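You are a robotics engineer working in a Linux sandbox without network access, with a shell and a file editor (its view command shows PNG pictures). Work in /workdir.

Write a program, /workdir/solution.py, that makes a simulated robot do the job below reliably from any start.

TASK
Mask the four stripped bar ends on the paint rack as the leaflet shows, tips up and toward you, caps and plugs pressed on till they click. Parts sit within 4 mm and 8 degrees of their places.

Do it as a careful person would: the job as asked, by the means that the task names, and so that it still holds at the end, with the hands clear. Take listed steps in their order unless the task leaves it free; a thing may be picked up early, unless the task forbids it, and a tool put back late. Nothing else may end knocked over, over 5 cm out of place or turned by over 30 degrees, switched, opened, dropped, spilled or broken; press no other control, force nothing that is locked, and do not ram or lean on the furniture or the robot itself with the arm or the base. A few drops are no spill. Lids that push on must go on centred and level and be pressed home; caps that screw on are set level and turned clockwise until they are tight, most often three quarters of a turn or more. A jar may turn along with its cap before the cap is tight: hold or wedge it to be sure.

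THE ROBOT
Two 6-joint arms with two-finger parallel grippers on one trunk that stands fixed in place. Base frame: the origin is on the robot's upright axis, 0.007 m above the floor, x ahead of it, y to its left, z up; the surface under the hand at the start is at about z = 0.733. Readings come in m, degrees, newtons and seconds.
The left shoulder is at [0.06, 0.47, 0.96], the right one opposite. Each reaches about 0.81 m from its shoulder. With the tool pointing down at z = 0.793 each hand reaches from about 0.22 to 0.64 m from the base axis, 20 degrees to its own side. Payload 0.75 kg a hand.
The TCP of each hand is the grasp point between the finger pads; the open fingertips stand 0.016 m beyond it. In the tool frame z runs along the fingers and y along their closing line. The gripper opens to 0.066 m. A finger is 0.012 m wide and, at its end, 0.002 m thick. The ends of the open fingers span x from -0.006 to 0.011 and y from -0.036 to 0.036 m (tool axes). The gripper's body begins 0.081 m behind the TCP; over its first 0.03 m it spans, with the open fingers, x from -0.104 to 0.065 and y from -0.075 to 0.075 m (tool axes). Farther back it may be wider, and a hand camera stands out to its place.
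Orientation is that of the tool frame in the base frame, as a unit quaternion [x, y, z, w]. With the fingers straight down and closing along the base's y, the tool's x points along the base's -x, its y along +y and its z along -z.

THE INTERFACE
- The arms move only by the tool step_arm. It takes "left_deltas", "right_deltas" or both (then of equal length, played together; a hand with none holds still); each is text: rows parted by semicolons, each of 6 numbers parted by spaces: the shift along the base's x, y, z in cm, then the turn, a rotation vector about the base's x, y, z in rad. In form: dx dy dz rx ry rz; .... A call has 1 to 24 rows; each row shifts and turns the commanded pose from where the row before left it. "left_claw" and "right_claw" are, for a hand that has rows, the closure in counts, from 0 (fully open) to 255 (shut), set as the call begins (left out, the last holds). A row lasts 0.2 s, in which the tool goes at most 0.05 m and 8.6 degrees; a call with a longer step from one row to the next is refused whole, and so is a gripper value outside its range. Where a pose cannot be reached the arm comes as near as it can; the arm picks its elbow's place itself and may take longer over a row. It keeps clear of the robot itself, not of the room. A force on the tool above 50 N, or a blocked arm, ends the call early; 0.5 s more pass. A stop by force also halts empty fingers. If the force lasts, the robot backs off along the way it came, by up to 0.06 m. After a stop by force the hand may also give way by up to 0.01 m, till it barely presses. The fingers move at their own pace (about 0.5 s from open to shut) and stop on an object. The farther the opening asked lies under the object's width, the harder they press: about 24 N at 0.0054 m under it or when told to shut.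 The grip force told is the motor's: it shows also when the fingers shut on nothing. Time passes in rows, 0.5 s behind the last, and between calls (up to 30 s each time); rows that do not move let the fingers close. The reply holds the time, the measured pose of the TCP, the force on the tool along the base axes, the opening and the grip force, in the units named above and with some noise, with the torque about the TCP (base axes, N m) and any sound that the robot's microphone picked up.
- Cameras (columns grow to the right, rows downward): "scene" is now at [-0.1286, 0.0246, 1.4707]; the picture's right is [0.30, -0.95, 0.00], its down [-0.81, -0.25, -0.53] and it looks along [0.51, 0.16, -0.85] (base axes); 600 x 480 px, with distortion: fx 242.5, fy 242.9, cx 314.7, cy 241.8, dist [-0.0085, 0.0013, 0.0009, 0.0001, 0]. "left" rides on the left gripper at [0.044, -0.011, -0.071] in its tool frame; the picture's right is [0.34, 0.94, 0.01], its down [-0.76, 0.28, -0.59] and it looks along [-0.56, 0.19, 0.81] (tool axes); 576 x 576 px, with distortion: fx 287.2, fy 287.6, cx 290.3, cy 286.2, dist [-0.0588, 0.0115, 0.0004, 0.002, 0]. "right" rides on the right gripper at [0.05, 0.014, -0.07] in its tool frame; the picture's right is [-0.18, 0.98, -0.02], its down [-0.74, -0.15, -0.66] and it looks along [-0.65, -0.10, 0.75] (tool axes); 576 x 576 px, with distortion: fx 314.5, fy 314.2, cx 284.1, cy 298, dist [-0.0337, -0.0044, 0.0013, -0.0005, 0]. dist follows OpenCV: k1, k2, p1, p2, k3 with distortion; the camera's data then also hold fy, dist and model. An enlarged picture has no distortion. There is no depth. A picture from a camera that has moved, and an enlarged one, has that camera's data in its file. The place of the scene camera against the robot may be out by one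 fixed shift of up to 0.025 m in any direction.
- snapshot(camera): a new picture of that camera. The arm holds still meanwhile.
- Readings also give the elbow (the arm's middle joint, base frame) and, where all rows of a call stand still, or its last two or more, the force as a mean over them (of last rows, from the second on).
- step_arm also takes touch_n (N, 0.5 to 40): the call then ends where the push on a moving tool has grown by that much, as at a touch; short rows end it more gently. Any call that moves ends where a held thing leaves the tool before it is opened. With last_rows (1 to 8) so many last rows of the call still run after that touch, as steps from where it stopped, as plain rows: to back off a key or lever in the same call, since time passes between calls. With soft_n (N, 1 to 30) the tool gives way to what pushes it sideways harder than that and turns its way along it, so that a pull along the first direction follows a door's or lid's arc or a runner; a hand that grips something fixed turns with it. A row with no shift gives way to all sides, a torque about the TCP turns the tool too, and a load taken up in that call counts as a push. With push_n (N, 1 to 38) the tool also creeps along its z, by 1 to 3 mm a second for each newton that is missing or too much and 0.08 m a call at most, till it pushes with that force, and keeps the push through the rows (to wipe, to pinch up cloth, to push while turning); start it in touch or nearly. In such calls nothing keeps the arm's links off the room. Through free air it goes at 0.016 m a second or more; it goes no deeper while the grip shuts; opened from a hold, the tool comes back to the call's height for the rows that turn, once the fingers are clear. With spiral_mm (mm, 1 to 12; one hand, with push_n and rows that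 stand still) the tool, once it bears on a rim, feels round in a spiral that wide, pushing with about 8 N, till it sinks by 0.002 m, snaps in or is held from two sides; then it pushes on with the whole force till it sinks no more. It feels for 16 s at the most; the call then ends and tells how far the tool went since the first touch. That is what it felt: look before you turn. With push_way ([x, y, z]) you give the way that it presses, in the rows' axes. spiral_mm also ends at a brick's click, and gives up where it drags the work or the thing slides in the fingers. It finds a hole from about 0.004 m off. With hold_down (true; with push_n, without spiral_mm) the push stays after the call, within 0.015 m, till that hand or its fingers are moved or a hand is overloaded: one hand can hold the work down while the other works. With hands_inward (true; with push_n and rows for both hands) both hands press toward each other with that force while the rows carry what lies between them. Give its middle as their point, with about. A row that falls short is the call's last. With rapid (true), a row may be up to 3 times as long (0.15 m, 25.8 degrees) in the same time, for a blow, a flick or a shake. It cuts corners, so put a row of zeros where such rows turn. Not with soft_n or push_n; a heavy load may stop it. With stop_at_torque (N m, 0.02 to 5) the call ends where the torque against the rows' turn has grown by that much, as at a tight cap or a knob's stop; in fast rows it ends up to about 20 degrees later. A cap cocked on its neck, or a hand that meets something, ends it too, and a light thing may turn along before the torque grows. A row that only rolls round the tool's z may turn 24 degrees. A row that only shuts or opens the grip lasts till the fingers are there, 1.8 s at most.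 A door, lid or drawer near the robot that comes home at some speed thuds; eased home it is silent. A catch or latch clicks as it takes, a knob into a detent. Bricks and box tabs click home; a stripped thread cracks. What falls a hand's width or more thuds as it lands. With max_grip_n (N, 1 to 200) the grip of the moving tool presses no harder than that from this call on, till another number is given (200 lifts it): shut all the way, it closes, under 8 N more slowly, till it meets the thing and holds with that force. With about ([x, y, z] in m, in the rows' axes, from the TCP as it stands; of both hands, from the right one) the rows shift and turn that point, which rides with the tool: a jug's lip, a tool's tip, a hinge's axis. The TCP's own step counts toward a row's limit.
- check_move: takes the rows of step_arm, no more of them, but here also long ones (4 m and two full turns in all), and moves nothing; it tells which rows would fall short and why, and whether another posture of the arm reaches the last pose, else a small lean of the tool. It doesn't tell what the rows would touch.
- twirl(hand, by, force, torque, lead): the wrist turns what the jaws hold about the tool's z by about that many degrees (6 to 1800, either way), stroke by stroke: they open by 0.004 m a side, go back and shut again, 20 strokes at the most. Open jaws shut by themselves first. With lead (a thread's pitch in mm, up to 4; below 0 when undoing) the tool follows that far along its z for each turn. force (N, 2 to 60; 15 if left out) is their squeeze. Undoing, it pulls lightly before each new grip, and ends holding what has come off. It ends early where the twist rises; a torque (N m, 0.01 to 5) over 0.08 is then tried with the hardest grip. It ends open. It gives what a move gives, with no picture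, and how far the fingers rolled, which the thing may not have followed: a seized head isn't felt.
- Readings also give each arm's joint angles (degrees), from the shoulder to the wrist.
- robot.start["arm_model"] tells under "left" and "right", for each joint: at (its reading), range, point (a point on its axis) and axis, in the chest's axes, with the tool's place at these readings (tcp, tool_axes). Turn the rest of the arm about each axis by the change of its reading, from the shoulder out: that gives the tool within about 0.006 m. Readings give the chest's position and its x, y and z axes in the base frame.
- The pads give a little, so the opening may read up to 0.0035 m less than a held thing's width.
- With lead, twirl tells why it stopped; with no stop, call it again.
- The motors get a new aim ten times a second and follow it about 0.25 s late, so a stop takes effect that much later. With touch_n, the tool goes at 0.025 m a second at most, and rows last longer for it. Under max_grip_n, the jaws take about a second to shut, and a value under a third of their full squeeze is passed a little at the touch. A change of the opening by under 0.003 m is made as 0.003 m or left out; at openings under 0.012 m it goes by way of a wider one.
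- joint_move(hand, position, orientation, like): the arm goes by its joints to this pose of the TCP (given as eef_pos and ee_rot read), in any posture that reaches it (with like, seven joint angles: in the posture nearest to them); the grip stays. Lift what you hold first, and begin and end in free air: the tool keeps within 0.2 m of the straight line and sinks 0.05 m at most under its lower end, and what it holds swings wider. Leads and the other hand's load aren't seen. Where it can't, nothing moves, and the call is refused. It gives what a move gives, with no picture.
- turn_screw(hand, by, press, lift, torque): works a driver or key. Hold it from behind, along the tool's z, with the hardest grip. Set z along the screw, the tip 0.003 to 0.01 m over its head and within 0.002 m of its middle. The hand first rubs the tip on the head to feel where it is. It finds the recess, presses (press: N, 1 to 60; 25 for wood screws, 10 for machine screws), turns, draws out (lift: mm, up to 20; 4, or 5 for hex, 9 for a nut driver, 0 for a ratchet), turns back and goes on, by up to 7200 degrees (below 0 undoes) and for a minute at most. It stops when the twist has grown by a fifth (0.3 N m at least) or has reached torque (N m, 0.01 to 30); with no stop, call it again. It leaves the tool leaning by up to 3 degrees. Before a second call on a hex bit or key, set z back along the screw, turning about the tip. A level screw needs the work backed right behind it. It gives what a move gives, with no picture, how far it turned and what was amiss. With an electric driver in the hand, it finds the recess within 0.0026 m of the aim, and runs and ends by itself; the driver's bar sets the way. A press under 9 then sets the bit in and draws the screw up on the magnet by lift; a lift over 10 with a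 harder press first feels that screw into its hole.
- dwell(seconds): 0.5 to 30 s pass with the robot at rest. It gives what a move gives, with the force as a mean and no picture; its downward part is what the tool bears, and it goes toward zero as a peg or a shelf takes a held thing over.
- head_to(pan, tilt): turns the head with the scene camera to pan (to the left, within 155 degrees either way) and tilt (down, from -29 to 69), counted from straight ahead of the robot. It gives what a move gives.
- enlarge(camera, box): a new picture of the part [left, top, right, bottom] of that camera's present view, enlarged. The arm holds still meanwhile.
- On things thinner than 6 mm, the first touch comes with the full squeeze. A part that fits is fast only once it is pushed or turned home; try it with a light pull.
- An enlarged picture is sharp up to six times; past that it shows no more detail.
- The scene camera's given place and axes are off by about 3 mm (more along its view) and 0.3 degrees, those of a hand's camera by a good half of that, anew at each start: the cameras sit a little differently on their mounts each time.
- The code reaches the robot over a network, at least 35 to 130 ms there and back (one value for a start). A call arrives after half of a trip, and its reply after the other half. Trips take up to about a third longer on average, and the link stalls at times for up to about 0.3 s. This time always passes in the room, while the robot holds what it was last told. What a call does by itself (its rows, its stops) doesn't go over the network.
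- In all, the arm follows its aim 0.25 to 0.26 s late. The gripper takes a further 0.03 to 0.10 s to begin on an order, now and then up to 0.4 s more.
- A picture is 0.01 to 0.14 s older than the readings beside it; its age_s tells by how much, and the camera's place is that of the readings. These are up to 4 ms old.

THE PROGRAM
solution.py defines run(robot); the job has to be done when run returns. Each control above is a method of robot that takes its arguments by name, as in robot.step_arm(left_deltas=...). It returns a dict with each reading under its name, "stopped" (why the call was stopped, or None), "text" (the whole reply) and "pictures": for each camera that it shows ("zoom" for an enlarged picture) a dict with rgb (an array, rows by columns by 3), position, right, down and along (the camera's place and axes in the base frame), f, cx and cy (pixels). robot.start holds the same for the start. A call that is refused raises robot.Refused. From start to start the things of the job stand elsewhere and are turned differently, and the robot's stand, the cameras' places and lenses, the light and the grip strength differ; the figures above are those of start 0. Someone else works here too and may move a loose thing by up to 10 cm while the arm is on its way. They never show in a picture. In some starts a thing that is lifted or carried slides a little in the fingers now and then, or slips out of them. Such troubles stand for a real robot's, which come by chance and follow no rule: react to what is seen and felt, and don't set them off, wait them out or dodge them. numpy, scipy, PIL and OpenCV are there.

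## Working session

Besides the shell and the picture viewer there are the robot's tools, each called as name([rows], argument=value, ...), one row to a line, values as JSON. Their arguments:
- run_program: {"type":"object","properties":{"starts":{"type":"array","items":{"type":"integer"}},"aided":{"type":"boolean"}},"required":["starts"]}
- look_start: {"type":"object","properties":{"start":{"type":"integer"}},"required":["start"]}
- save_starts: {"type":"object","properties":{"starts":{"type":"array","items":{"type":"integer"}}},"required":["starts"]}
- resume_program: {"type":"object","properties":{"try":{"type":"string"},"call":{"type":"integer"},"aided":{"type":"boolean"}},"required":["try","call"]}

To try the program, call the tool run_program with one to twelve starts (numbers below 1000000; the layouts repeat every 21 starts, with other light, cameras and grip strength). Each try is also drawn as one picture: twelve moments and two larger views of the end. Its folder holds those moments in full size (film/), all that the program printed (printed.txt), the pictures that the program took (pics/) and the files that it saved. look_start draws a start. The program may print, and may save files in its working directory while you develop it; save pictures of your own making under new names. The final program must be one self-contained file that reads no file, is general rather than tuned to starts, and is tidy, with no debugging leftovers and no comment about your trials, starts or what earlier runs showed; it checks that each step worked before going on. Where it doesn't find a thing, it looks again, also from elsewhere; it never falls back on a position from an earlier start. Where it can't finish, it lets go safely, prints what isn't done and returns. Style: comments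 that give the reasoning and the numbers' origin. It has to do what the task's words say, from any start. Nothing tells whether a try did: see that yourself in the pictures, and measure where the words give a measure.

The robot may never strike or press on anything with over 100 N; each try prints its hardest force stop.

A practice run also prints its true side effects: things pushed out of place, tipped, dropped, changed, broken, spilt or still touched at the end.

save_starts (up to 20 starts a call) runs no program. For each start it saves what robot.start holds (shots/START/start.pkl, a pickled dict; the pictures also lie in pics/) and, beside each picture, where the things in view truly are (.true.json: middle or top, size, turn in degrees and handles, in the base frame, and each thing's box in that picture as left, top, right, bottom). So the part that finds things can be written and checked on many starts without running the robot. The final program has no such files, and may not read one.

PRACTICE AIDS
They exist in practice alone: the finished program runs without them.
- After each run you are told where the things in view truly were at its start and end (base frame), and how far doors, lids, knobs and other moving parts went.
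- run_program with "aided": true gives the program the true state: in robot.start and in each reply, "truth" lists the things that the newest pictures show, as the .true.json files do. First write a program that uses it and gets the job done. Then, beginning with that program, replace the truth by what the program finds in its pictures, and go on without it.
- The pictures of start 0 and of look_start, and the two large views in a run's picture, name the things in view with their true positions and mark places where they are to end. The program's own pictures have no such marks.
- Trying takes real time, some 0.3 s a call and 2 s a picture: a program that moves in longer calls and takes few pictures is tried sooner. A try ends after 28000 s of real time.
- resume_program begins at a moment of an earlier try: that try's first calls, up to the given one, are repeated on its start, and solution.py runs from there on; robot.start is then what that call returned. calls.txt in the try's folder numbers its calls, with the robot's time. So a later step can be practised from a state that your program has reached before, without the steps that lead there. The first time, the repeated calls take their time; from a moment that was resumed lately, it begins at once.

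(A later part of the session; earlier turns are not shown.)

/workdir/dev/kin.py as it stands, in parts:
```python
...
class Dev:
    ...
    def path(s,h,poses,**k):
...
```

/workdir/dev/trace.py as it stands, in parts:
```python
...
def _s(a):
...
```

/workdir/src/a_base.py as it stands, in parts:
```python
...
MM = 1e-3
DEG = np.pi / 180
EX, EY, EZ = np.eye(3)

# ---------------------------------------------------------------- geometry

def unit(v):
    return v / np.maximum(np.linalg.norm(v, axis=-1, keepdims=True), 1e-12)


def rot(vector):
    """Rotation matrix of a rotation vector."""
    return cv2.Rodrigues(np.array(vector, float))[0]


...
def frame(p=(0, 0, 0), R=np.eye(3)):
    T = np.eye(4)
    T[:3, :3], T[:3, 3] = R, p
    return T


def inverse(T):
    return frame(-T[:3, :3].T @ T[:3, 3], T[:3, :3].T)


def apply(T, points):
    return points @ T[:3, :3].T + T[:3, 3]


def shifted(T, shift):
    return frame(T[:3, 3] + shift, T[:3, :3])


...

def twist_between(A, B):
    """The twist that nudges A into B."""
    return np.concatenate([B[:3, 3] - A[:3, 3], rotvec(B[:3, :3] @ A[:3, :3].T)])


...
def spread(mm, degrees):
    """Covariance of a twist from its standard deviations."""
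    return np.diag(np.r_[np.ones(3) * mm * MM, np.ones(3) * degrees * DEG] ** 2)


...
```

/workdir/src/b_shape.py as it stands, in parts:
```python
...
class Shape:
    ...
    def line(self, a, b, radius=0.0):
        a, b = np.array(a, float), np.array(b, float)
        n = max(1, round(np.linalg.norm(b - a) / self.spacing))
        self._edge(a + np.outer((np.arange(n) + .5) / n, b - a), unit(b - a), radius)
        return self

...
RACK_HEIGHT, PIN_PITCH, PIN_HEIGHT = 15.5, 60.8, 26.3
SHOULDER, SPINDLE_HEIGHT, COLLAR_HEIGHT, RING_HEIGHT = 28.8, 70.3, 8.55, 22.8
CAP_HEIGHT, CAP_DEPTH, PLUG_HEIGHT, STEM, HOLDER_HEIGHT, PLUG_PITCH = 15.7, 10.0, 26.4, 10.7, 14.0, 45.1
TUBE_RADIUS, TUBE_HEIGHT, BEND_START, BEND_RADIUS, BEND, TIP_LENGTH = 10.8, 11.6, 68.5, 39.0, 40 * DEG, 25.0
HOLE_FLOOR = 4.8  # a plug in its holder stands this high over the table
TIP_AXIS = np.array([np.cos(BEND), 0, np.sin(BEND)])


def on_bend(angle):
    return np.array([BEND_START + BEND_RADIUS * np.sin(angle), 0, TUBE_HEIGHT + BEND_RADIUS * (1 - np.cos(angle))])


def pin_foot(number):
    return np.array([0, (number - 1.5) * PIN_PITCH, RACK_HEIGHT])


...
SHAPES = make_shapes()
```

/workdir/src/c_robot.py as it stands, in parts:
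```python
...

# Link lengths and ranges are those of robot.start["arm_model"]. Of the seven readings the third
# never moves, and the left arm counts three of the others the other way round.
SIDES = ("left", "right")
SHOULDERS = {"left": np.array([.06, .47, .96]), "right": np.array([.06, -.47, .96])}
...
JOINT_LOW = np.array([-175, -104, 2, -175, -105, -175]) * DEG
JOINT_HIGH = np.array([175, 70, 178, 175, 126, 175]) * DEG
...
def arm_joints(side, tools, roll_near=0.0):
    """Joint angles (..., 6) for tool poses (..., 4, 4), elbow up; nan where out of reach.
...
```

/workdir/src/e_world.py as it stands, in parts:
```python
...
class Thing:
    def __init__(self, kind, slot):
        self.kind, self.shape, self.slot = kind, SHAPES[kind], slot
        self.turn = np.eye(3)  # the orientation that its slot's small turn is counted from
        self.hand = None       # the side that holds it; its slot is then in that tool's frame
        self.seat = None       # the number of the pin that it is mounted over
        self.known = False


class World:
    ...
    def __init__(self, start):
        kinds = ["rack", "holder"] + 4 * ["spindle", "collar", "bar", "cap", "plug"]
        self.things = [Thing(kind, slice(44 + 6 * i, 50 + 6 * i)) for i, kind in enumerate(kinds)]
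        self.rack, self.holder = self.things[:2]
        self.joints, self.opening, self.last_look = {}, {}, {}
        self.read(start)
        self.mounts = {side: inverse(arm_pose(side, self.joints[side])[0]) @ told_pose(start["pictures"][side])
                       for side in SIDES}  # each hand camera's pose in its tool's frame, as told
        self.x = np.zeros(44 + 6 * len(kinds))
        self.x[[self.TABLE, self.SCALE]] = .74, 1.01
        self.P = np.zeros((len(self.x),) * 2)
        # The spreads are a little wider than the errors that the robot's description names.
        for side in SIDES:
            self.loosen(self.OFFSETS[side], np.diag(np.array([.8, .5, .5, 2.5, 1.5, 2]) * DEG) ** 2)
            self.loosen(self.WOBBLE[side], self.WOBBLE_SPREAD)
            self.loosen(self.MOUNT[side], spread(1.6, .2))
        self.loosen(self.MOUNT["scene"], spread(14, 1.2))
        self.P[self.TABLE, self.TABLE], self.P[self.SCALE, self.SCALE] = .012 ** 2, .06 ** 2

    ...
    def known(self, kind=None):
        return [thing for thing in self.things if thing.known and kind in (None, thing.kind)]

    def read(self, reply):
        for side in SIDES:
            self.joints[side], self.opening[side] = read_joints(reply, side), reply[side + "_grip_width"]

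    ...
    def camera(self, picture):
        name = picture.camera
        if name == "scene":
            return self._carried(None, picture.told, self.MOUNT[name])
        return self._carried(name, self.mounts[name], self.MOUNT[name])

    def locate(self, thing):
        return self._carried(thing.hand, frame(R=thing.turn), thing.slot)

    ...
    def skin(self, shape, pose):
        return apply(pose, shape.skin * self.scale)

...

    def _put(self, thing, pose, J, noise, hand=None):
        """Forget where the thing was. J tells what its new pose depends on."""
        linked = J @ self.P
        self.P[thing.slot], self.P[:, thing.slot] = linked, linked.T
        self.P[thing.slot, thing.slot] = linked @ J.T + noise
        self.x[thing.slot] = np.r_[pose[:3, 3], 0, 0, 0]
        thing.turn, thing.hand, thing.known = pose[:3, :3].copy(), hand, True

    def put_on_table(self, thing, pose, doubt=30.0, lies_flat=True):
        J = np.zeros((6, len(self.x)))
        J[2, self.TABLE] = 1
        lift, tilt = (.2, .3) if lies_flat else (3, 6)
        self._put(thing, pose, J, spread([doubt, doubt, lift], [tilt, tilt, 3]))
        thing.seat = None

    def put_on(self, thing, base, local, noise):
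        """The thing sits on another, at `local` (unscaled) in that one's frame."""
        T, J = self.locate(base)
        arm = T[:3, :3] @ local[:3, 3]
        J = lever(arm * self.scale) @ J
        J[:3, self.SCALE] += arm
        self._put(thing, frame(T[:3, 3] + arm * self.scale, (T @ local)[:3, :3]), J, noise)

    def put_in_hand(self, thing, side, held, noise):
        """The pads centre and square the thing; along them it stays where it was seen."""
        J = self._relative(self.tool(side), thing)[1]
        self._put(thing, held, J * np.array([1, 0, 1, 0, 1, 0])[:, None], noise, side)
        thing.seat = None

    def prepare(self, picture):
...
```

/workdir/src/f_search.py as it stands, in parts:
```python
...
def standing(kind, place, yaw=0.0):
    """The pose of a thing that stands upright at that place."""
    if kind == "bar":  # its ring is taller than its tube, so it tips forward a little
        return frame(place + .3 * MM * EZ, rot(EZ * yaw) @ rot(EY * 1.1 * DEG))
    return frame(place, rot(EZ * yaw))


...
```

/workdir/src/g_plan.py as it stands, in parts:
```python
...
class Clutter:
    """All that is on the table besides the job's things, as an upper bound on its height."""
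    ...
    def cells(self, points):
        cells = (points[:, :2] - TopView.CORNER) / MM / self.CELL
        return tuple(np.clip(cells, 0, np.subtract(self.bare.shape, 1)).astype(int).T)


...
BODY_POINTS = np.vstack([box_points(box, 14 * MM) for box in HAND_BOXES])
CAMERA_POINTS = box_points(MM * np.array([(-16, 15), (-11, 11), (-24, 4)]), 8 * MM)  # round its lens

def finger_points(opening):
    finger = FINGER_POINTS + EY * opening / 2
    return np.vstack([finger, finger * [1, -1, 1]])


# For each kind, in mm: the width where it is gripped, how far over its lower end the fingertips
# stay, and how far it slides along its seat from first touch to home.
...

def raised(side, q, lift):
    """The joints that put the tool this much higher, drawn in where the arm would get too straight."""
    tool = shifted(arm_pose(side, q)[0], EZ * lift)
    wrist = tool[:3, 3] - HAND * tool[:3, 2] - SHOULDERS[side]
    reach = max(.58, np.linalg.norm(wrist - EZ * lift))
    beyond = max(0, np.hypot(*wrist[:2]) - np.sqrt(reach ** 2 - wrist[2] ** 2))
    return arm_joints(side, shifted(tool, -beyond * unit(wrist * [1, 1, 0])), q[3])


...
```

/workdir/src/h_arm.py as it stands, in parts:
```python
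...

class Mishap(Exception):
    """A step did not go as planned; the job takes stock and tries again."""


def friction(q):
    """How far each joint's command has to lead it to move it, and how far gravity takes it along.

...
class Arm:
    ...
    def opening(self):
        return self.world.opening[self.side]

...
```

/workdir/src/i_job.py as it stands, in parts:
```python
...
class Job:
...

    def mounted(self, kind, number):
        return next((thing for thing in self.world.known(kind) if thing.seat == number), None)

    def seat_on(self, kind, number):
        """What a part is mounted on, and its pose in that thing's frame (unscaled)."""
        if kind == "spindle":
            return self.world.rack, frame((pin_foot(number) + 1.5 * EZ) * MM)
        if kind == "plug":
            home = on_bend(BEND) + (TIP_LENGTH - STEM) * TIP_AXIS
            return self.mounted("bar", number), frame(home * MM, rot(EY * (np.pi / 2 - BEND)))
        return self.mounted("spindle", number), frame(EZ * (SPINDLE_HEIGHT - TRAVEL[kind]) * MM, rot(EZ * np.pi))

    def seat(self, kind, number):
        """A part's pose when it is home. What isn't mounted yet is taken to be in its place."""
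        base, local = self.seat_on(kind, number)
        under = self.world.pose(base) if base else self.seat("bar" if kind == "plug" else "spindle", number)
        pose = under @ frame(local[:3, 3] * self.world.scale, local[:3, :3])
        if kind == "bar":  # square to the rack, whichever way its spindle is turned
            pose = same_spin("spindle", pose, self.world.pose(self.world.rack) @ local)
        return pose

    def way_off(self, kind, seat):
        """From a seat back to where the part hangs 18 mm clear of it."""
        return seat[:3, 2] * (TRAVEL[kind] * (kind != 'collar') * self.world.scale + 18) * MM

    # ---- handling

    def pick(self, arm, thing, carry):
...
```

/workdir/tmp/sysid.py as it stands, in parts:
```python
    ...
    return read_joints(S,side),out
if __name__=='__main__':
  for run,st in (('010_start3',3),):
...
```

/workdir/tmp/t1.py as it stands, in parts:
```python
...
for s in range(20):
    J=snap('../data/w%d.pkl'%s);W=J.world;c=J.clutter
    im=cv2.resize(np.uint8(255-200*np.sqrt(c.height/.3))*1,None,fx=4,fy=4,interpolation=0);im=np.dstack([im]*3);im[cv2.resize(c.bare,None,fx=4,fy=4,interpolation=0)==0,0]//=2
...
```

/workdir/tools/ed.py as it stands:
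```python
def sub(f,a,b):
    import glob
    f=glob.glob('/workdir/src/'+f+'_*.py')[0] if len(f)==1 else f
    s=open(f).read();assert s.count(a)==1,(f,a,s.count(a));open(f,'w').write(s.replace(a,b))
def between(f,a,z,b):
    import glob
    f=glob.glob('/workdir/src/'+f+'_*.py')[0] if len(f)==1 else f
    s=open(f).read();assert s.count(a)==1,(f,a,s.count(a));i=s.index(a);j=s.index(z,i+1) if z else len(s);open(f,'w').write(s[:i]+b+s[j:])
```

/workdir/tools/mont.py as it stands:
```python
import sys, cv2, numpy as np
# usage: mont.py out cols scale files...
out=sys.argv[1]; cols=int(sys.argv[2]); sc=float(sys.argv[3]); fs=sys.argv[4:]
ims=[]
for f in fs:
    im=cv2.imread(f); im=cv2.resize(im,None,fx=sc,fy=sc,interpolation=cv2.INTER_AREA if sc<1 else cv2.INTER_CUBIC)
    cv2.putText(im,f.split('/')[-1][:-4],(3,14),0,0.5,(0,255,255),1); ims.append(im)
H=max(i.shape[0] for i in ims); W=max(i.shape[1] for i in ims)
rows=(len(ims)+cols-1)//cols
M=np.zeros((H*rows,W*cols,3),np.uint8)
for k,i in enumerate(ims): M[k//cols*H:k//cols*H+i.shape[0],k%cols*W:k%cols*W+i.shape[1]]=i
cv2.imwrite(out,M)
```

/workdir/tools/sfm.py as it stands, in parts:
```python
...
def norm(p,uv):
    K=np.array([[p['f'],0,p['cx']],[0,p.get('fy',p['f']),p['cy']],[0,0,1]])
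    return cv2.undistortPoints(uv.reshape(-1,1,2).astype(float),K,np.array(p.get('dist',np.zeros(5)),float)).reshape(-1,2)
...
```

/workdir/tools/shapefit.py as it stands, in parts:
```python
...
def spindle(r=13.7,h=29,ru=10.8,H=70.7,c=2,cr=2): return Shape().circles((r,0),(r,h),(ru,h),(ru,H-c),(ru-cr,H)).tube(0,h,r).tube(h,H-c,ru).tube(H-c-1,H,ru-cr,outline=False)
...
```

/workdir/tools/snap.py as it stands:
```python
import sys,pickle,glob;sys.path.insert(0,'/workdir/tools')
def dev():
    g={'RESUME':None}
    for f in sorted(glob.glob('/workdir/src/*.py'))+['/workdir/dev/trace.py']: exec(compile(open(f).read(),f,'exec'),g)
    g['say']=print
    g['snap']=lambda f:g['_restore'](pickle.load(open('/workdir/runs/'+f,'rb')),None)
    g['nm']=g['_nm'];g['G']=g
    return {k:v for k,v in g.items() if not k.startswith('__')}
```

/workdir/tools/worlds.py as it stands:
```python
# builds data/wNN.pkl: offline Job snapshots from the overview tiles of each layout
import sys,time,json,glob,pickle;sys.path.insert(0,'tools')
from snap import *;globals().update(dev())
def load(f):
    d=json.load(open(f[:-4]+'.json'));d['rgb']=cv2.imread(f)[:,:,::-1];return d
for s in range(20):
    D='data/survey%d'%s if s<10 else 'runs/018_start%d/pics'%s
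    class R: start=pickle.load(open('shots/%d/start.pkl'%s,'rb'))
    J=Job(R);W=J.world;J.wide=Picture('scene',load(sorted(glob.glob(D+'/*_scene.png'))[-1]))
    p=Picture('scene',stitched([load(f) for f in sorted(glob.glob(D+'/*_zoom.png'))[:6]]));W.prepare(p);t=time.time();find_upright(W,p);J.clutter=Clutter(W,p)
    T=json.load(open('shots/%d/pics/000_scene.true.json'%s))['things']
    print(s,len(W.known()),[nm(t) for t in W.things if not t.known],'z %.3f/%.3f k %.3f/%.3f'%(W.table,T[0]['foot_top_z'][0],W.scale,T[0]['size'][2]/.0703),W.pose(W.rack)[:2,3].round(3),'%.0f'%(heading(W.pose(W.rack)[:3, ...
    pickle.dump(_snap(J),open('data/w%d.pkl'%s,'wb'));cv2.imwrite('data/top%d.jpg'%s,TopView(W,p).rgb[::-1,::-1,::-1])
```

View /workdir/tmp/m.png

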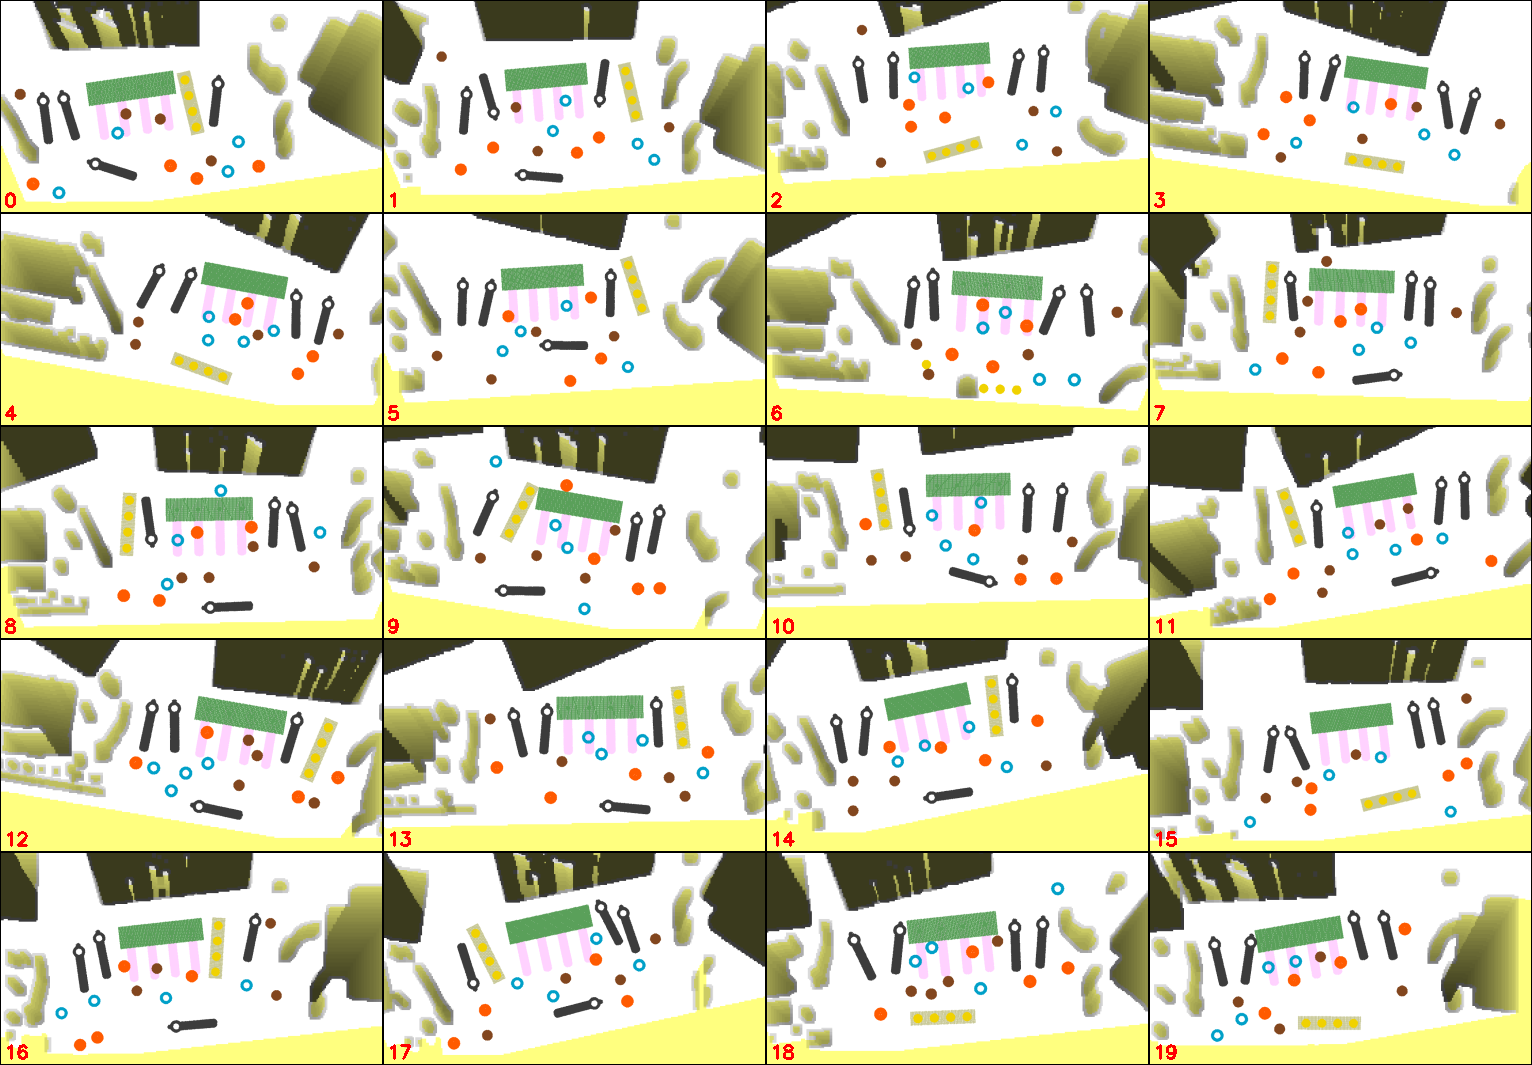

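```bash
cd /workdir
python - <<'E'
exec(open('tools/ed.py').read())
sub('b','15.7, 10.0, 26.4','15.7, 8.3, 26.4')
sub('b','''TIP_AXIS = np.array([np.cos(BEND), 0, np.sin(BEND)])
''','''TIP_AXIS = np.array([np.cos(BEND), 0, np.sin(BEND)])
ORDER = ("spindle", "collar", "bar", "cap", "plug")  # the leaflet's steps 2 to 6
# How far each kind slides along its seat from first touch to home.
TRAVEL = {"spindle": PIN_HEIGHT - 1.5, "collar": SPINDLE_HEIGHT - SHOULDER, "cap": CAP_DEPTH, "plug": STEM,
          "bar": SPINDLE_HEIGHT - SHOULDER - COLLAR_HEIGHT}
''')
sub('e','''        self.known = False

''','''        self.home = False      # seen to be all the way on, and heard to click if it does
        self.known = False

''')
sub('e','4 * ["spindle", "collar", "bar", "cap", "plug"]','4 * list(ORDER)')
sub('e','''    def _put(self''','''    def mounted(self, kind, number):
        return next((thing for thing in self.known(kind) if thing.seat == number), None)

    def loose(self, kind):
        return [thing for thing in self.known(kind) if thing.seat is None]

    def open_seats(self, kind):
        return [number for number in range(4) if not self.mounted(kind, number)]

    def seat_on(self, kind, number):
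        """What a part is mounted on, and its pose in that thing's frame (unscaled)."""
        if kind == "spindle":
            return self.rack, frame((pin_foot(number) + (PIN_HEIGHT - TRAVEL[kind]) * EZ) * MM)
        if kind == "plug":
            home = on_bend(BEND) + (TIP_LENGTH - STEM) * TIP_AXIS
            return self.mounted("bar", number), frame(home * MM, rot(EY * (np.pi / 2 - BEND)))
        return self.mounted("spindle", number), frame(EZ * (SPINDLE_HEIGHT - TRAVEL[kind]) * MM, rot(EZ * np.pi))

    def seat(self, kind, number):
        """A part's pose when it is home. What isn't mounted yet is taken to be in its place."""
        base, local = self.seat_on(kind, number)
        under = self.pose(base) if base else self.seat("bar" if kind == "plug" else "spindle", number)
        pose = under @ frame(local[:3, 3] * self.scale, local[:3, :3])
        # A bar end is square to the rack, whichever way its spindle is turned.
        return spun(pose, self.pose(self.rack) @ local) if kind == "bar" else pose

    def _put(self''')
sub('e','''        thing.turn, thing.hand, thing.known = pose[:3, :3].copy(), hand, True
''','''        thing.turn, thing.hand, thing.seat, thing.home, thing.known = pose[:3, :3].copy(), hand, None, False, True
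''')
sub('e','''[tilt, tilt, 3]))
        thing.seat = None
''','''[tilt, tilt, 3]))
''')
sub('e','''noise, side)
        thing.seat = None
''','''noise, side)
''')
sub('a','''def twist_between(A, B):''','''def spun(pose, like):
    """The pose turned about its own z to be as near to `like` as it can."""
    y = unit(np.cross(pose[:3, 2], like[:3, 0]))
    return frame(pose[:3, 3], np.c_[np.cross(y, pose[:3, 2]), y, pose[:3, 2]])


def twist_between(A, B):''')
between('g','# For each kind, in mm: the width','def raised(side','''# For each kind, in mm: the width where it is gripped, and the heights between which the fingertips stay.
WIDTH = {"spindle": 21.1, "collar": 6.0, "bar": 21.6, "cap": 32.1, "plug": 21.7}
GRIP_BAND = {"spindle": (38, 62), "collar": (3.3, 5.3), "cap": (4, 12), "plug": (STEM + 3, 23)}
PAD = np.array([3.5, 0, 10]) * MM  # the middle of the pads' ends in the tool frame
TIP_CORNERS = np.array([[-2.5, 0, 15.7], [10, 0, 15.7]]) * MM
PLAY = 5 * MM                      # each open finger's distance from the part
HOVER = 45 * MM                    # the fingers are clear of any part this far back from its grip

# Ways to have the fingers at a part: its poses in the tool frame (n x 4 x 4), their costs, the opening.
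Ways = namedtuple("Ways", "held costs opening")


def tool_turn(pitch, spin=0, roll=0):
    return rot(EX * roll * DEG) @ rot(EZ * spin * DEG) @ rot(EY * (180 - pitch) * DEG)


def round_grasps(kind, scale):
    """The pads close across the body, and the tool leans by a pitch about their line.

    The rack lies beyond the reach of an upright tool, so parts are taken at the lean they go on
    with. The steep pitches are for parts that lie on their side or their top.
    """
    low, high = np.array(GRIP_BAND[kind]) * scale * MM
    for pitch in [-132, -124, -108, -90, -72, *range(-56, 57, 8), 72, 90, 108, 124, 132]:
        R = tool_turn(pitch)
        corners = (TIP_CORNERS - PAD) @ R[2]
        height = low - corners.min() if abs(pitch) < 60 else high - corners.max() if abs(pitch) > 120 else (low + high) / 2
        cost = min(.6 * (pitch / 45) ** 2, 1)
        if kind != "collar":
            yield EZ * height, R, cost
        elif abs(pitch) < 60:
            # The rubber ring is taken by its wall, to stay round. Only a fingertip's lower corner reaches it.
            back = (R @ [6 * MM * np.clip(pitch / 45, -1, 1), 0, 5.7 * MM])[0]
            for wall in (-13, 13):
                yield np.array([-back, wall * scale * MM, height]), R, cost


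def bar_grasps(scale):
    """The pads close across the level tube, best at the centre of gravity, 50 mm from the ring's axis."""
    for x, spin, roll, pitch in product((36, 50, 62), (0, 180), range(-32, 33, 8), range(-48, 49, 8)):
        R, up = tool_turn(pitch, spin, roll), rot(EX * roll * DEG)[:, 2]
        grip = np.array([x, 0, TUBE_HEIGHT]) * scale * MM
        # The lower fingertip has to clear the table, and both have to reach past the tube's middle.
        lowest = grip[2] + ((TIP_CORNERS - PAD) @ R[2]).min() - abs(R[2, 1]) * (TUBE_RADIUS * scale * MM + PLAY + 2 * MM)
        rise = max(0, 3 * MM - lowest) / up[2]
        past = -((TIP_CORNERS - PAD) @ R.T @ up).min() - rise
        if past > 2 * MM:
            # At a steep pitch the bar's own tip blocks the camera.
            yield grip + up * rise, R, (.4 * (roll / 20) ** 2 + (max(abs(pitch) - 25, 0) / 15) ** 2
                                        + .6 * (x != 50) + max(0, 2 - past / (2.5 * MM)))


def grasps(kind, scale):
    grips, turns, costs = zip(*(bar_grasps(scale) if kind == "bar" else round_grasps(kind, scale)))
    held = [inverse(frame(grip - R @ PAD, R)) for grip, R in zip(grips, turns)]
    return Ways(np.array(held), np.array(costs), WIDTH[kind] * scale * MM + 2 * PLAY)


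def presses(kind, scale):
    """The fingertips' outer corners bear on a part's top: on its middle, or astride the spindle in a ring."""
    top = EZ * scale * MM * dict(zip(ORDER, (SPINDLE_HEIGHT, COLLAR_HEIGHT, RING_HEIGHT, CAP_HEIGHT, PLUG_HEIGHT)))[kind]
    pitches = np.arange(16, 57, 8)
    held = [inverse(frame(top - R @ TIP_CORNERS[1], R)) for R in map(tool_turn, pitches)]
    return Ways(np.array(held), (pitches / 35) ** 2, (26 * scale if kind in ("collar", "bar") else 6) * MM)


def posture_cost(q):
    """Keeps away from a stretched elbow and a straight wrist, where small moves go badly."""
    elbow, wrist = q[..., 2] / DEG, abs(q[..., 4]) / DEG
    cost = ((np.maximum(60 - elbow, 0) / 18) ** 2 + (np.maximum(elbow - 140, 0) / 15) ** 2
            + (np.maximum(30 - wrist, 0) / 15) ** 2 + .1 * q[..., 3] ** 2 + .05 * q[..., 5] ** 2)
    fine = ((q > JOINT_LOW + 8 * DEG) & (q < JOINT_HIGH - 8 * DEG)).all(-1) & (elbow > 28) & (wrist > 10)
    return np.where(fine, cost, np.inf)


class Room:
    """What the hand has to keep clear of: the table, the clutter, the things and the parts planned as (kind, seat)."""

    def __init__(self, world, clutter, without=(), planned=()):
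        self.world, self.clutter = world, clutter
        bodies = [(thing.shape, world.pose(thing)) for thing in world.known() if thing not in without and not thing.hand]
        bodies += [(SHAPES[kind], world.seat(kind, number)) for kind, number in planned]
        self.points = np.vstack([world.skin(shape, pose) for shape, pose in bodies])
        self.tree = cKDTree(self.points, balanced_tree=False, compact_nodes=True)
        self.top = self.points[:, 2].max()

    def gaps(self, points):
        """Each point's distance from the table and the things, up to 25 mm."""
        gaps = np.minimum(points[:, 2] - self.world.table, .025)
        low = points[:, 2] < self.top + .025
        gaps[low] = np.minimum(gaps[low], self.tree.query(points[low], distance_upper_bound=.025)[0])
        return gaps

    def in_clutter(self, points):
        """How deep the points reach under the clutter's greatest possible height."""
        height = self.clutter.height[self.clutter.cells(points)]
        return (height - (points[:, 2] - self.world.table))[height > 0].max(initial=0)

    def hand_cost(self, side, tool, opening, way_out):
        """What it costs to have the open hand there and along its way out."""
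        hand = np.vstack([finger_points(opening), body_points(self.world, side)])
        tips = np.tile(hand[:, 2] > -25 * MM, 3)
        points = np.vstack([apply(tool, hand) + way_out * part for part in (0, .35, 1)])
        gaps = self.gaps(points)
        # The fingertips are placed to about 1 mm; the rest is known and modelled less well.
        tip_gap, other_gap, depth = gaps[tips].min() - 1.2 * MM, gaps[~tips].min() - 4 * MM, self.in_clutter(points)
        if min(tip_gap, other_gap) < 0:
            return np.inf
        return np.exp(-tip_gap / (1.5 * MM)) + 3 * np.exp(-other_gap / (4 * MM)) + (depth > 0) * (3 + depth / .01)


def way_up(tools):
    """From a grip to where the hand hovers: as straight up as it can while the part is between the pads."""
    closing = tools[..., :3, 1]
    return unit(EZ - closing * closing[..., 2:]) * HOVER


def way_off(world, kind, seat):
    """From a seat back to where the part hangs 18 mm clear of it."""
    return seat[:3, 2] * (TRAVEL[kind] * world.scale + 18) * MM


def let_go_at(world, kind):
    """How far short of home a part is let go. A collar has a finger in it, and slides down by itself."""
    return (TRAVEL[kind] * world.scale - 3.5) * MM if kind == "collar" else 0


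class Station:
    """All the ways in which one arm could be at a part in one pose: costs per way and spin.

    The clearance of a way is worked out only when it looks the best one.
    """
    GUESS = .5  # what the clearance costs where there is fair room

    def __init__(self, room, side, planner, pose, way_out):
        self.room, self.side, self.opening = room, side, planner.ways.opening
        self.poses = pose @ planner.spins
        self.tools = self.poses @ np.linalg.inv(planner.ways.held)[:, None]
        self.ways_out = way_up(self.tools) if way_out is None else way_out + np.zeros(self.tools.shape[:2] + (3,))
        back = self.tools.copy()
        back[..., :3, 3] += self.ways_out
        q = arm_joints(side, self.tools)
        q_back = arm_joints(side, back, q[..., 3])
        self.cost = (posture_cost(q) + posture_cost(q_back)) / 2 + self.GUESS
        # The wrist must not swing through its straight position on the way, nor the tool point upward.
        self.cost[(abs(q - q_back).max(-1) > 50 * DEG) | (q[..., 4] * q_back[..., 4] < 0) | (back[..., 2, 2] > 0)] = np.inf
        self.checked = ~np.isfinite(self.cost)

    def check(self, way):
        """Work out the clearance of this way's best spin; False if that was done before."""
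        entry = way, self.cost[way].argmin()
        if self.checked[entry]:
            return False
        cost = self.room.hand_cost(self.side, self.tools[entry], self.opening, self.ways_out[entry])
        self.cost[entry] += max(cost - self.GUESS, 0)
        self.checked[entry] = True
        return True

    def pose(self, way):
        return self.poses[self.cost[way].argmin()]


# One carry: the part's pose in the tool, and its poses (with the spin that suits the arm) at both ends.
Carry = namedtuple("Carry", "cost side held start end")
NO_CARRY = Carry(np.inf, None, None, None, None)


class Planner:
    """Finds carries for the parts of one kind."""

    def __init__(self, world, kind, ways, sides=SIDES):
        self.kind, self.ways, self.sides = kind, ways, sides
        self.spins = np.array([frame(R=rot(EZ * spin * DEG)) for spin in ([0] if kind == "bar" else range(0, 360, 10))])
        own = cKDTree(SHAPES[kind].skin * world.scale)
        self.costs = [ways.costs + np.where([
            own.query(apply(inverse(held), body_points(world, side)), distance_upper_bound=.006)[0].min() < 1
            for held in ways.held], np.inf, 0) for side in sides]

    def stations(self, room, pose, way_out=None):
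        return [Station(room, side, self, pose, way_out) for side in self.sides]

    def seat_stations(self, room, number):
        world = room.world
        seat = world.seat(self.kind, number)
        # The last 3 mm of a collar's way are left out, as its inner finger comes down on the spindle.
        early = seat[:3, 2] * (let_go_at(world, self.kind) + 3 * MM * (self.kind == "collar"))
        return self.stations(room, shifted(seat, early), way_off(world, self.kind, seat) - early)

    def totals(self, *stops):
        return np.array([costs + sum(station.cost.min(1) for station in stations)
                         for costs, *stations in zip(self.costs, *stops)])

    def carry(self, *stops):
        """The cheapest arm and way that serve one or two stops, each given by its stations."""
        while True:
            totals = self.totals(*stops)
            arm, way = np.unravel_index(totals.argmin(), totals.shape)
            if not np.isfinite(totals[arm, way]):
                return NO_CARRY
            if not any(stop[arm].check(way) for stop in stops):
                return Carry(totals[arm, way], self.sides[arm], self.ways.held[way],
                             stops[0][arm].pose(way), stops[-1][arm].pose(way))

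    def spots(self, room, poses):
        """Free places on the table for these resting poses, as (cost of the crowding, stations)."""
        world, clutter = room.world, room.clutter
        free = clutter.bare.copy()
        free[clutter.cells(room.points)] = 0
        space = cv2.distanceTransform(free, cv2.DIST_L2, 5) * clutter.CELL * MM
        places = np.array(list(product(np.arange(.25, .56, .01), np.arange(-.42, .43, .01), [world.table])))
        for pose in poses:
            footprint = world.skin(SHAPES[self.kind], pose)[::25]
            gaps = space[clutter.cells((places[:, None] + footprint).reshape(-1, 3))].reshape(len(places), -1).min(1)
            while gaps.max() > .012:  # the roomiest place, then the roomiest that is well away from it
                place = places[gaps.argmax()]
                yield 3 * np.exp(-gaps.max() / .025), self.stations(room, shifted(pose, place))
                gaps[np.linalg.norm(places - place, axis=1) < .025 * len(poses) ** .5] = 0

    def to_table(self, room, poses, starts=None, ends=None):
        """The best carry from `starts` to a free spot. Its cost includes that of going on to `ends`."""
        starts, ends = ([stations] if stations else [] for stations in (starts, ends))
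        hopes = [(crowding + self.totals(*starts, spot).min() + self.totals(spot, *ends).min(), crowding, spot)
                 for crowding, spot in self.spots(room, poses)]
        best = NO_CARRY
        for tried, (hope, crowding, spot) in enumerate(sorted(hopes, key=lambda entry: entry[0])):
            if hope >= best.cost or tried >= (15 if best.side else 60):
                break
            first = self.carry(*starts, spot)
            cost = first.cost + crowding + (self.carry(spot, *ends).cost if first.side else 0)
            if cost < best.cost:
                best = first._replace(cost=cost)
        return best


def upright_poses(kind):
    return [standing(kind, np.zeros(3), yaw * DEG) for yaw in (range(90, 271, 30) if kind == "bar" else [0])]


class Schedule:
    """Decides which part goes where next."""
    DETOUR = 2.0  # what setting a part down and taking it anew costs beyond the two carries

    def __init__(self, world, clutter):
        self.world, self.clutter = world, clutter
        self.planners = {kind: Planner(world, kind, grasps(kind, world.scale)) for kind in ORDER}

    def room(self, without=(), done=()):
        """The room without some things, and with all seats of some kinds filled."""
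        return Room(self.world, self.clutter, without, [(kind, n) for kind in done for n in self.world.open_seats(kind)])

    def relay(self, part, starts, ends):
        return self.planners[part.kind].to_table(self.room([part], ORDER), upright_poses(part.kind), starts, ends)

    def rescue(self, kind):
        """A part that those of this kind will shut in once they are mounted, and its carry to a free spot."""
        world, stage = self.world, ORDER.index(kind)
        for later, planner in list(self.planners.items())[stage:]:
            gone = [thing for other in ORDER[:ORDER.index(later) + 1] for thing in world.loose(other)]
            then = self.room(gone, [kind])
            parts = sorted(world.loose(later), key=lambda part: world.pose(part)[1, 3])
            for part, number in zip(parts, world.open_seats(later)):
                cost = planner.carry(planner.stations(then, world.pose(part))).cost
                if cost > 3.5 and (later != kind or len(parts) > 1):
                    starts = planner.stations(self.room([part]), world.pose(part))
                    if planner.carry(starts).cost < cost - 1.5:
                        yield part, starts, number

    def next_carry(self, kind):
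        """The part to move next, its carry, and the seat that it goes to (None: to the table)."""
        world, planner, hurry = self.world, self.planners[kind], {}
        for part, starts, number in self.rescue(kind):
            hurry[part] = 10
            if part.kind != kind:
                room = self.room([part], ORDER[:ORDER.index(part.kind)])
                carry = self.relay(part, starts, self.planners[part.kind].seat_stations(room, number))
                if carry.side:
                    return part, carry, None
        parts, numbers = world.loose(kind), world.open_seats(kind)
        room = self.room()
        starts = {part: planner.stations(self.room([part]), world.pose(part)) for part in parts}
        ends = {number: planner.seat_stations(room, number) for number in numbers}
        for number in numbers:  # a seat that its neighbours will crowd comes first
            last = Room(world, self.clutter, parts, [(kind, other) for other in numbers if other != number])
            hurry[number] = (min(planner.carry(planner.seat_stations(last, number)).cost, 20)
                             - min(planner.carry(ends[number]).cost, 20))
        direct = {(part, number): planner.carry(starts[part], ends[number]) for part in parts for number in numbers}
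        pairs = min((list(zip(parts, order)) for order in permutations(numbers)),
                    key=lambda pairs: sum(min(direct[pair].cost, 9) for pair in pairs))
        pairs.sort(key=lambda pair: .1 * min(direct[pair].cost, 9) - hurry.get(pair[0], 0) - hurry[pair[1]])
        for part, number in pairs + list(direct):
            carry = direct[part, number]
            if carry.cost > 6:
                relay = self.relay(part, starts[part], ends[number])
                if relay.cost + self.DETOUR < carry.cost:
                    return part, relay, None
            if carry.side:
                return part, carry, number
        raise Mishap("there is no way to carry a %s to its place" % kind)


''')
sub('g','''def finger_points(opening):''','''def body_points(world, side):
    return np.vstack([BODY_POINTS, CAMERA_POINTS + world.mounts[side][:3, 3]])


def finger_points(opening):''')
sub('h','''class Mishap(Exception):
    """A step did not go as planned; the job takes stock and tries again."""


''','')
sub('a','''# ---------------------------------------------------------------- geometry
''','''class Mishap(Exception):
    """A step did not go as planned; the job takes stock and tries again."""


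# ---------------------------------------------------------------- geometry
''')
E
cat > tools/plantest.py <<'E'
import sys,time;sys.path.insert(0,'tools')
from snap import *;globals().update(dev())
def test(s):
    J=snap('../data/w%d.pkl'%s);W=J.world;t0=time.time();S=Schedule(W,J.clutter);out=[];n=0
    try:
        for kind in ORDER:
            while W.open_seats(kind) and n<50:
                t,c,num=S.next_carry(kind);n+=1
                out.append('%s%s%s%s'%(t.kind[:2],c.side[0].upper(),'T' if num is None else num,':%.0f'%c.cost if c.cost>(9 if num is None else 5) else ''))
                if num is None: W.put_on_table(t,c.end,1)
                else: W.put_on(t,*W.seat_on(kind,num),spread(.3,.3));t.seat=num
    except Mishap as e: out.append('FAIL '+str(e));G['F']=(J,S)
    print(s,n,'%.0fs'%(time.time()-t0),' '.join(o for o in out if len(sys.argv)<4 or 'T' in o or ':' in o or 'FAIL' in o),flush=True);return J,S
if __name__=='__main__':
    for s in map(int,sys.argv[1:]): test(s)
E
export OMP_NUM_THREADS=1; (python tools/plantest.py 0 1 2 3 4 5 7 8 9 > tmp/a.txt 2>&1 & python tools/plantest.py 10 11 12 13 14 15 16 17 18 19 > tmp/b.txt 2>&1; wait); cat tmp/a.txt tmp/b.txt
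```

```text
0 22 10s plLT baRT
1 23 4s coRT baRT plRT
2 3 1s FAIL there is no way to carry a spindle to its place
3 26 8s spLT caRT baLT caLT caLT caLT
4 24 12s spLT spLT caRT baLT baL3:6
5 22 7s caRT plR2:5 plRT
7 3 1s FAIL there is no way to carry a spindle to its place
8 23 16s coRT caRT baLT
9 15 4s FAIL there is no way to carry a cap to its place
10 21 6s baLT
11 23 6s baLT caLT plLT
12 22 10s caRT baLT
13 20 4s 
14 3 1s FAIL there is no way to carry a spindle to its place
15 20 6s 
16 21 10s spRT
17 22 5s coRT baRT
18 21 5s caRT
19 23 18s baRT caRT caRT
```

```bash
cd /workdir && cat > tmp/t1.py <<'E'
import sys;sys.path.insert(0,'tools')
from plantest import *
import plantest;globals().update(plantest.G)
import json
for s in (2,7,9,14):
    J,S=test(s);W=J.world
    kind=[k for k in ORDER if W.open_seats(k)][0];t=W.loose(kind)[0];P=S.planners[kind];p=W.pose(t)[:3,3]
    T=json.load(open('shots/%d/pics/000_scene.true.json'%s))['things']
    print(' part',p.round(3),'truth',min((np.array(e['centre']) for e in T),key=lambda c:np.linalg.norm(c-p)),'dist',[np.linalg.norm((p-SHOULDERS[h])[:2]).round(3) for h in SIDES])
    J0=snap('../data/w%d.pkl'%s);t0=J0.world.things[W.things.index(t)]
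    for R in (Room(J0.world,J0.clutter,[t0]),):
      st=P.stations(R,W.pose(t));print('  reach',[(np.isfinite(a.cost).sum(),a.cost.min().round(1)) for a in st],_s(P.carry(st)))
E
export OMP_NUM_THREADS=1; python tmp/t1.py; python tools/mont.py tmp/m.png 2 0.6 data/top{2,7,9,14}.jpg
```

```text
2 3 1s spL3 spL2 spR0 FAIL there is no way to carry a spindle to its place
 part [ 0.486 -0.204  0.738] truth [ 0.463 -0.197  0.77 ] dist [np.float64(0.797), np.float64(0.502)]
  reach [(np.int64(0), np.float64(inf)), (np.int64(441), np.float64(0.5))] carry(right 0.5 pitch 0 from [ 0.486 -0.204  0.738] to [ 0.486 -0.204  0.738])
7 3 1s spR0 spL3 spL2 FAIL there is no way to carry a spindle to its place
 part [0.67  0.061 0.74 ] truth [0.652 0.055 0.769] dist [np.float64(0.735), np.float64(0.809)]
  reach [(np.int64(0), np.float64(inf)), (np.int64(0), np.float64(inf))] none
9 15 4s spR1 spR0 spL3 spL2 coR0 coL3 coL2 coR1 baR1 baL3 baR0 baL2 caL3 caR0 caR1 FAIL there is no way to carry a cap to its place
 part [0.638 0.043 0.739] truth [0.633 0.045 0.748] dist [np.float64(0.719), np.float64(0.773)]
  reach [(np.int64(0), np.float64(inf)), (np.int64(0), np.float64(inf))] none
14 3 1s spL1 spL2 spL3 FAIL there is no way to carry a spindle to its place
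 part [ 0.44  -0.241  0.74 ] truth [ 0.42  -0.243  0.772] dist [np.float64(0.807), np.float64(0.444)]
  reach [(np.int64(0), np.float64(inf)), (np.int64(493), np.float64(0.5))] carry(right 0.5 pitch 0 from [ 0.44  -0.241  0.74 ] to [ 0.44  -0.241  0.74 ])
```

View /workdir/tmp/m.png

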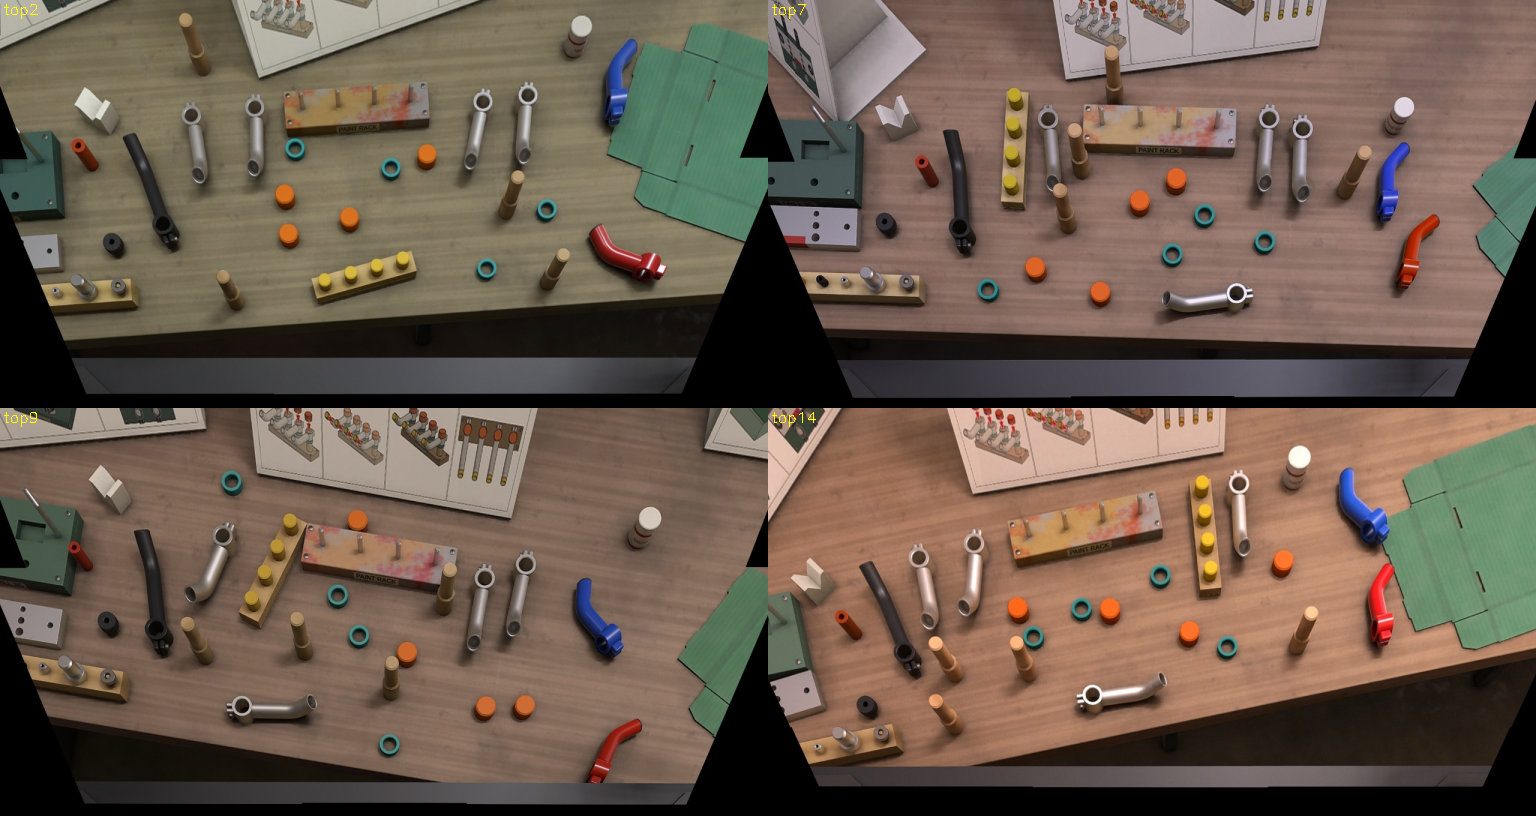

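```bash
cd /workdir && python - <<'E'
import pickle
s=pickle.load(open('shots/0/start.pkl','rb'))
for h in('left','right'):
    m=s['arm_model'][h];print([j['range'] for j in m['joints']] if 'joints' in m else m)
exec(open('tools/ed.py').read())
sub('tools/worlds.py',"    print(s,len(W.known())","""    A=[];B=[]
    for e in T:
        k=e['name'].split()[-1]
        if k in('spindle','collar','cap'): B.append(e['centre'][:2]);A.append(min((W.pose(t)[:2,3] for t in W.known(k)),key=lambda q:np.linalg.norm(q-e['centre'][:2])))
    H=[];r=[]
    for a,b in zip(A,B):
        t_=min(W.known(),key=lambda t:np.linalg.norm(W.pose(t)[:2,3]-a));H+=list(W.locate(t_)[1][:2]);r+=list(b-a)
    H.append(np.eye(len(W.x))[W.TABLE]);r.append(T[0]['foot_top_z'][0]-W.table);H=np.array(H);K=W.P@H.T@np.linalg.inv(H@W.P@H.T+np.eye(len(H))*.0004**2);W.x+=K@r;J.clutter=Clutter(W,p)
    print(s,len(W.known())""")
sub('g','''    elbow, wrist = q[..., 2] / DEG, abs(q[..., 4]) / DEG
    cost = ((np.maximum(60 - elbow, 0) / 18) ** 2 + (np.maximum(elbow - 140, 0) / 15) ** 2
            + (np.maximum(30 - wrist, 0) / 15) ** 2 + .1 * q[..., 3] ** 2 + .05 * q[..., 5] ** 2)
    fine = ((q > JOINT_LOW + 8 * DEG) & (q < JOINT_HIGH - 8 * DEG)).all(-1) & (elbow > 28) & (wrist > 10)
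''','''    elbow, wrist = q[..., 2] / DEG, abs(q[..., 4]) / DEG
    cost = ((np.maximum(60 - elbow, 0) / 18) ** 2 + (np.maximum(elbow - 140, 0) / 15) ** 2
            + (np.maximum(30 - wrist, 0) / 15) ** 2 + .1 * q[..., 3] ** 2 + .05 * q[..., 5] ** 2)
    margin = np.array([8, 1, 8, 8, 8, 8]) * DEG
    fine = ((q > JOINT_LOW + margin) & (q < JOINT_HIGH - margin)).all(-1) & (elbow > 28) & (wrist > 10)
''')
E
export OMP_NUM_THREADS=1; python tools/worlds.py | cut -c1-70 | tr '\n' ';'; python tools/plantest.py 2 7 9 14 8
```

```text
{'at': [27.17, -4.83, 0.0, 110.1, -0.08, 75.35, 27.0], 'range': [[-175.0, 175.0], [-104.0, 70.0], [0.0, 0.0], [2.0, 178.0], [-175.0, 175.0], [-105.0, 126.0], [-175.0, 175.0]], 'point': [[0.06, 0.47, -0.048], [0.06, 0.47, 0.0], [0.06, 0.47, 0.0], [0.0903, 0.4545, 0.304], [0.262, 0.3664, 0.2513], [0.3478, 0.3223, 0.225], [0.3469, 0.3229, 0.1202]], 'axis': [[0.0, 0.0, -1.0], [0.4566, 0.8897, 0.0], [0.0, 0.0, 0.0], [0.4566, 0.8897, 0.0], [-0.8583, 0.4405, 0.2633], [0.4569, 0.8895, 0.0013], [0.0089, -0.006, 0.9999]], 'slides': [False, False, False, False, False, False, False], 'tcp': [0.3461, 0.3235, 0.0252], 'tool_axes': [[-1.0, 0.0024, 0.0082], [0.0025, 1.0, 0.006], [-0.0081, 0.006, -0.9999]]}
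{'at': [55.65, 34.95, 0.0, 49.76, 0.13, 96.21, 55.51], 'range': [[-175.0, 175.0], [-104.0, 70.0], [0.0, 0.0], [2.0, 178.0], [-175.0, 175.0], [-105.0, 126.0], [-175.0, 175.0]], 'point': [[0.06, -0.47, -0.0481], [0.06, -0.47, 0.0], [0.06, -0.47, 0.0], [0.1845, -0.2878, 0.2118], [0.2969, -0.1234, 0.2302], [0.3531, -0.0412, 0.2394], [0.3519, -0.0424, 0.1347]], 'axis': [[0.0, 0.0, 1.0], [-0.8256, 0.5642, 0.0], [0.0, 0.0, 0.0], [-0.8256, 0.5642, 0.0], [0.5618, 0.8221, 0.0922], [-0.8257, 0.564, 0.0022], [-0.0109, -0.0119, -0.9999]], 'slides': [False, False, False, False, False, False, False], 'tcp': [0.351, -0.0436, 0.0397], 'tool_axes': [[-0.9999, -0.0018, 0.0101], [-0.002, 0.9999, -0.0119], [-0.0101, -0.0119, -0.9999]]}
0 22 [] z 0.733/0.733 k 1.047/1.053 [0.552 0.183] 8 3.5s;1 22 [] z 0.741/0.741 k 0.960/0.967 [0.562 0.112] 5 3.4s;2 22 [] z 0.736/0.736 k 0.949/0.953 [0.624 0.048] 4 3.8s;3 22 [] z 0.750/0.750 k 0.957/0.953 [ 0.595 -0.12 ] -8 3.9s;4 22 [] z 0.741/0.741 k 0.997/0.996 [ 0.584 -0.145] -11 3.9s;5 22 [] z 0.743/0.743 k 0.964/0.967 [0.624 0.122] 4 3.9s;6 21 ['holder3'] z 0.743/0.743 k 1.065/1.067 [ 0.594 -0.097] -3 4.4s;7 22 [] z 0.734/0.734 k 1.014/1.024 [ 0.596 -0.018] -2 3.8s;8 22 [] z 0.736/0.736 k 1.045/1.053 [ 0.575 -0.019] 1 3.9s;9 22 [] z 0.740/0.740 k 1.002/1.010 [0.576 0.01 ] -9 3.1s;10 22 [] z 0.747/0.747 k 0.981/0.982 [ 0.616 -0.027] 1 3.6s;11 22 [] z 0.749/0.749 k 0.955/0.953 [ 0.612 -0.071] 9 4.3s;12 22 [] z 0.739/0.739 k 1.079/1.081 [ 0.584 -0.11 ] -10 4.3s;13 22 [] z 0.741/0.741 k 1.029/1.038 [ 0.618 -0.058] 1 3.3s;14 22 [] z 0.737/0.737 k 1.007/1.010 [0.609 0.106] 11 3.1s;15 22 [] z 0.739/0.739 k 0.955/0.953 [0.57  0.003] 7 3.9s;16 22 [] z 0.745/0.745 k 0.984/0.982 [0.564 0.12 ] 6 3.9s;17 22 [] z 0.743/0.743 k 0.994/0.996 [0.594 0.083] 13 3.3s;18 22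 [] z 0.749/0.749 k 1.052/1.053 [0.573 0.054] 6 4.2s;19 22 [] z 0.738/0.738 k 1.023/1.024 [0.544 0.133] 10 3.7s;2 20 6s 
7 21 9s caRT
9 15 11s FAIL there is no way to carry a cap to its place
14 20 5s 
8 23 16s coRT caLT baLT
```

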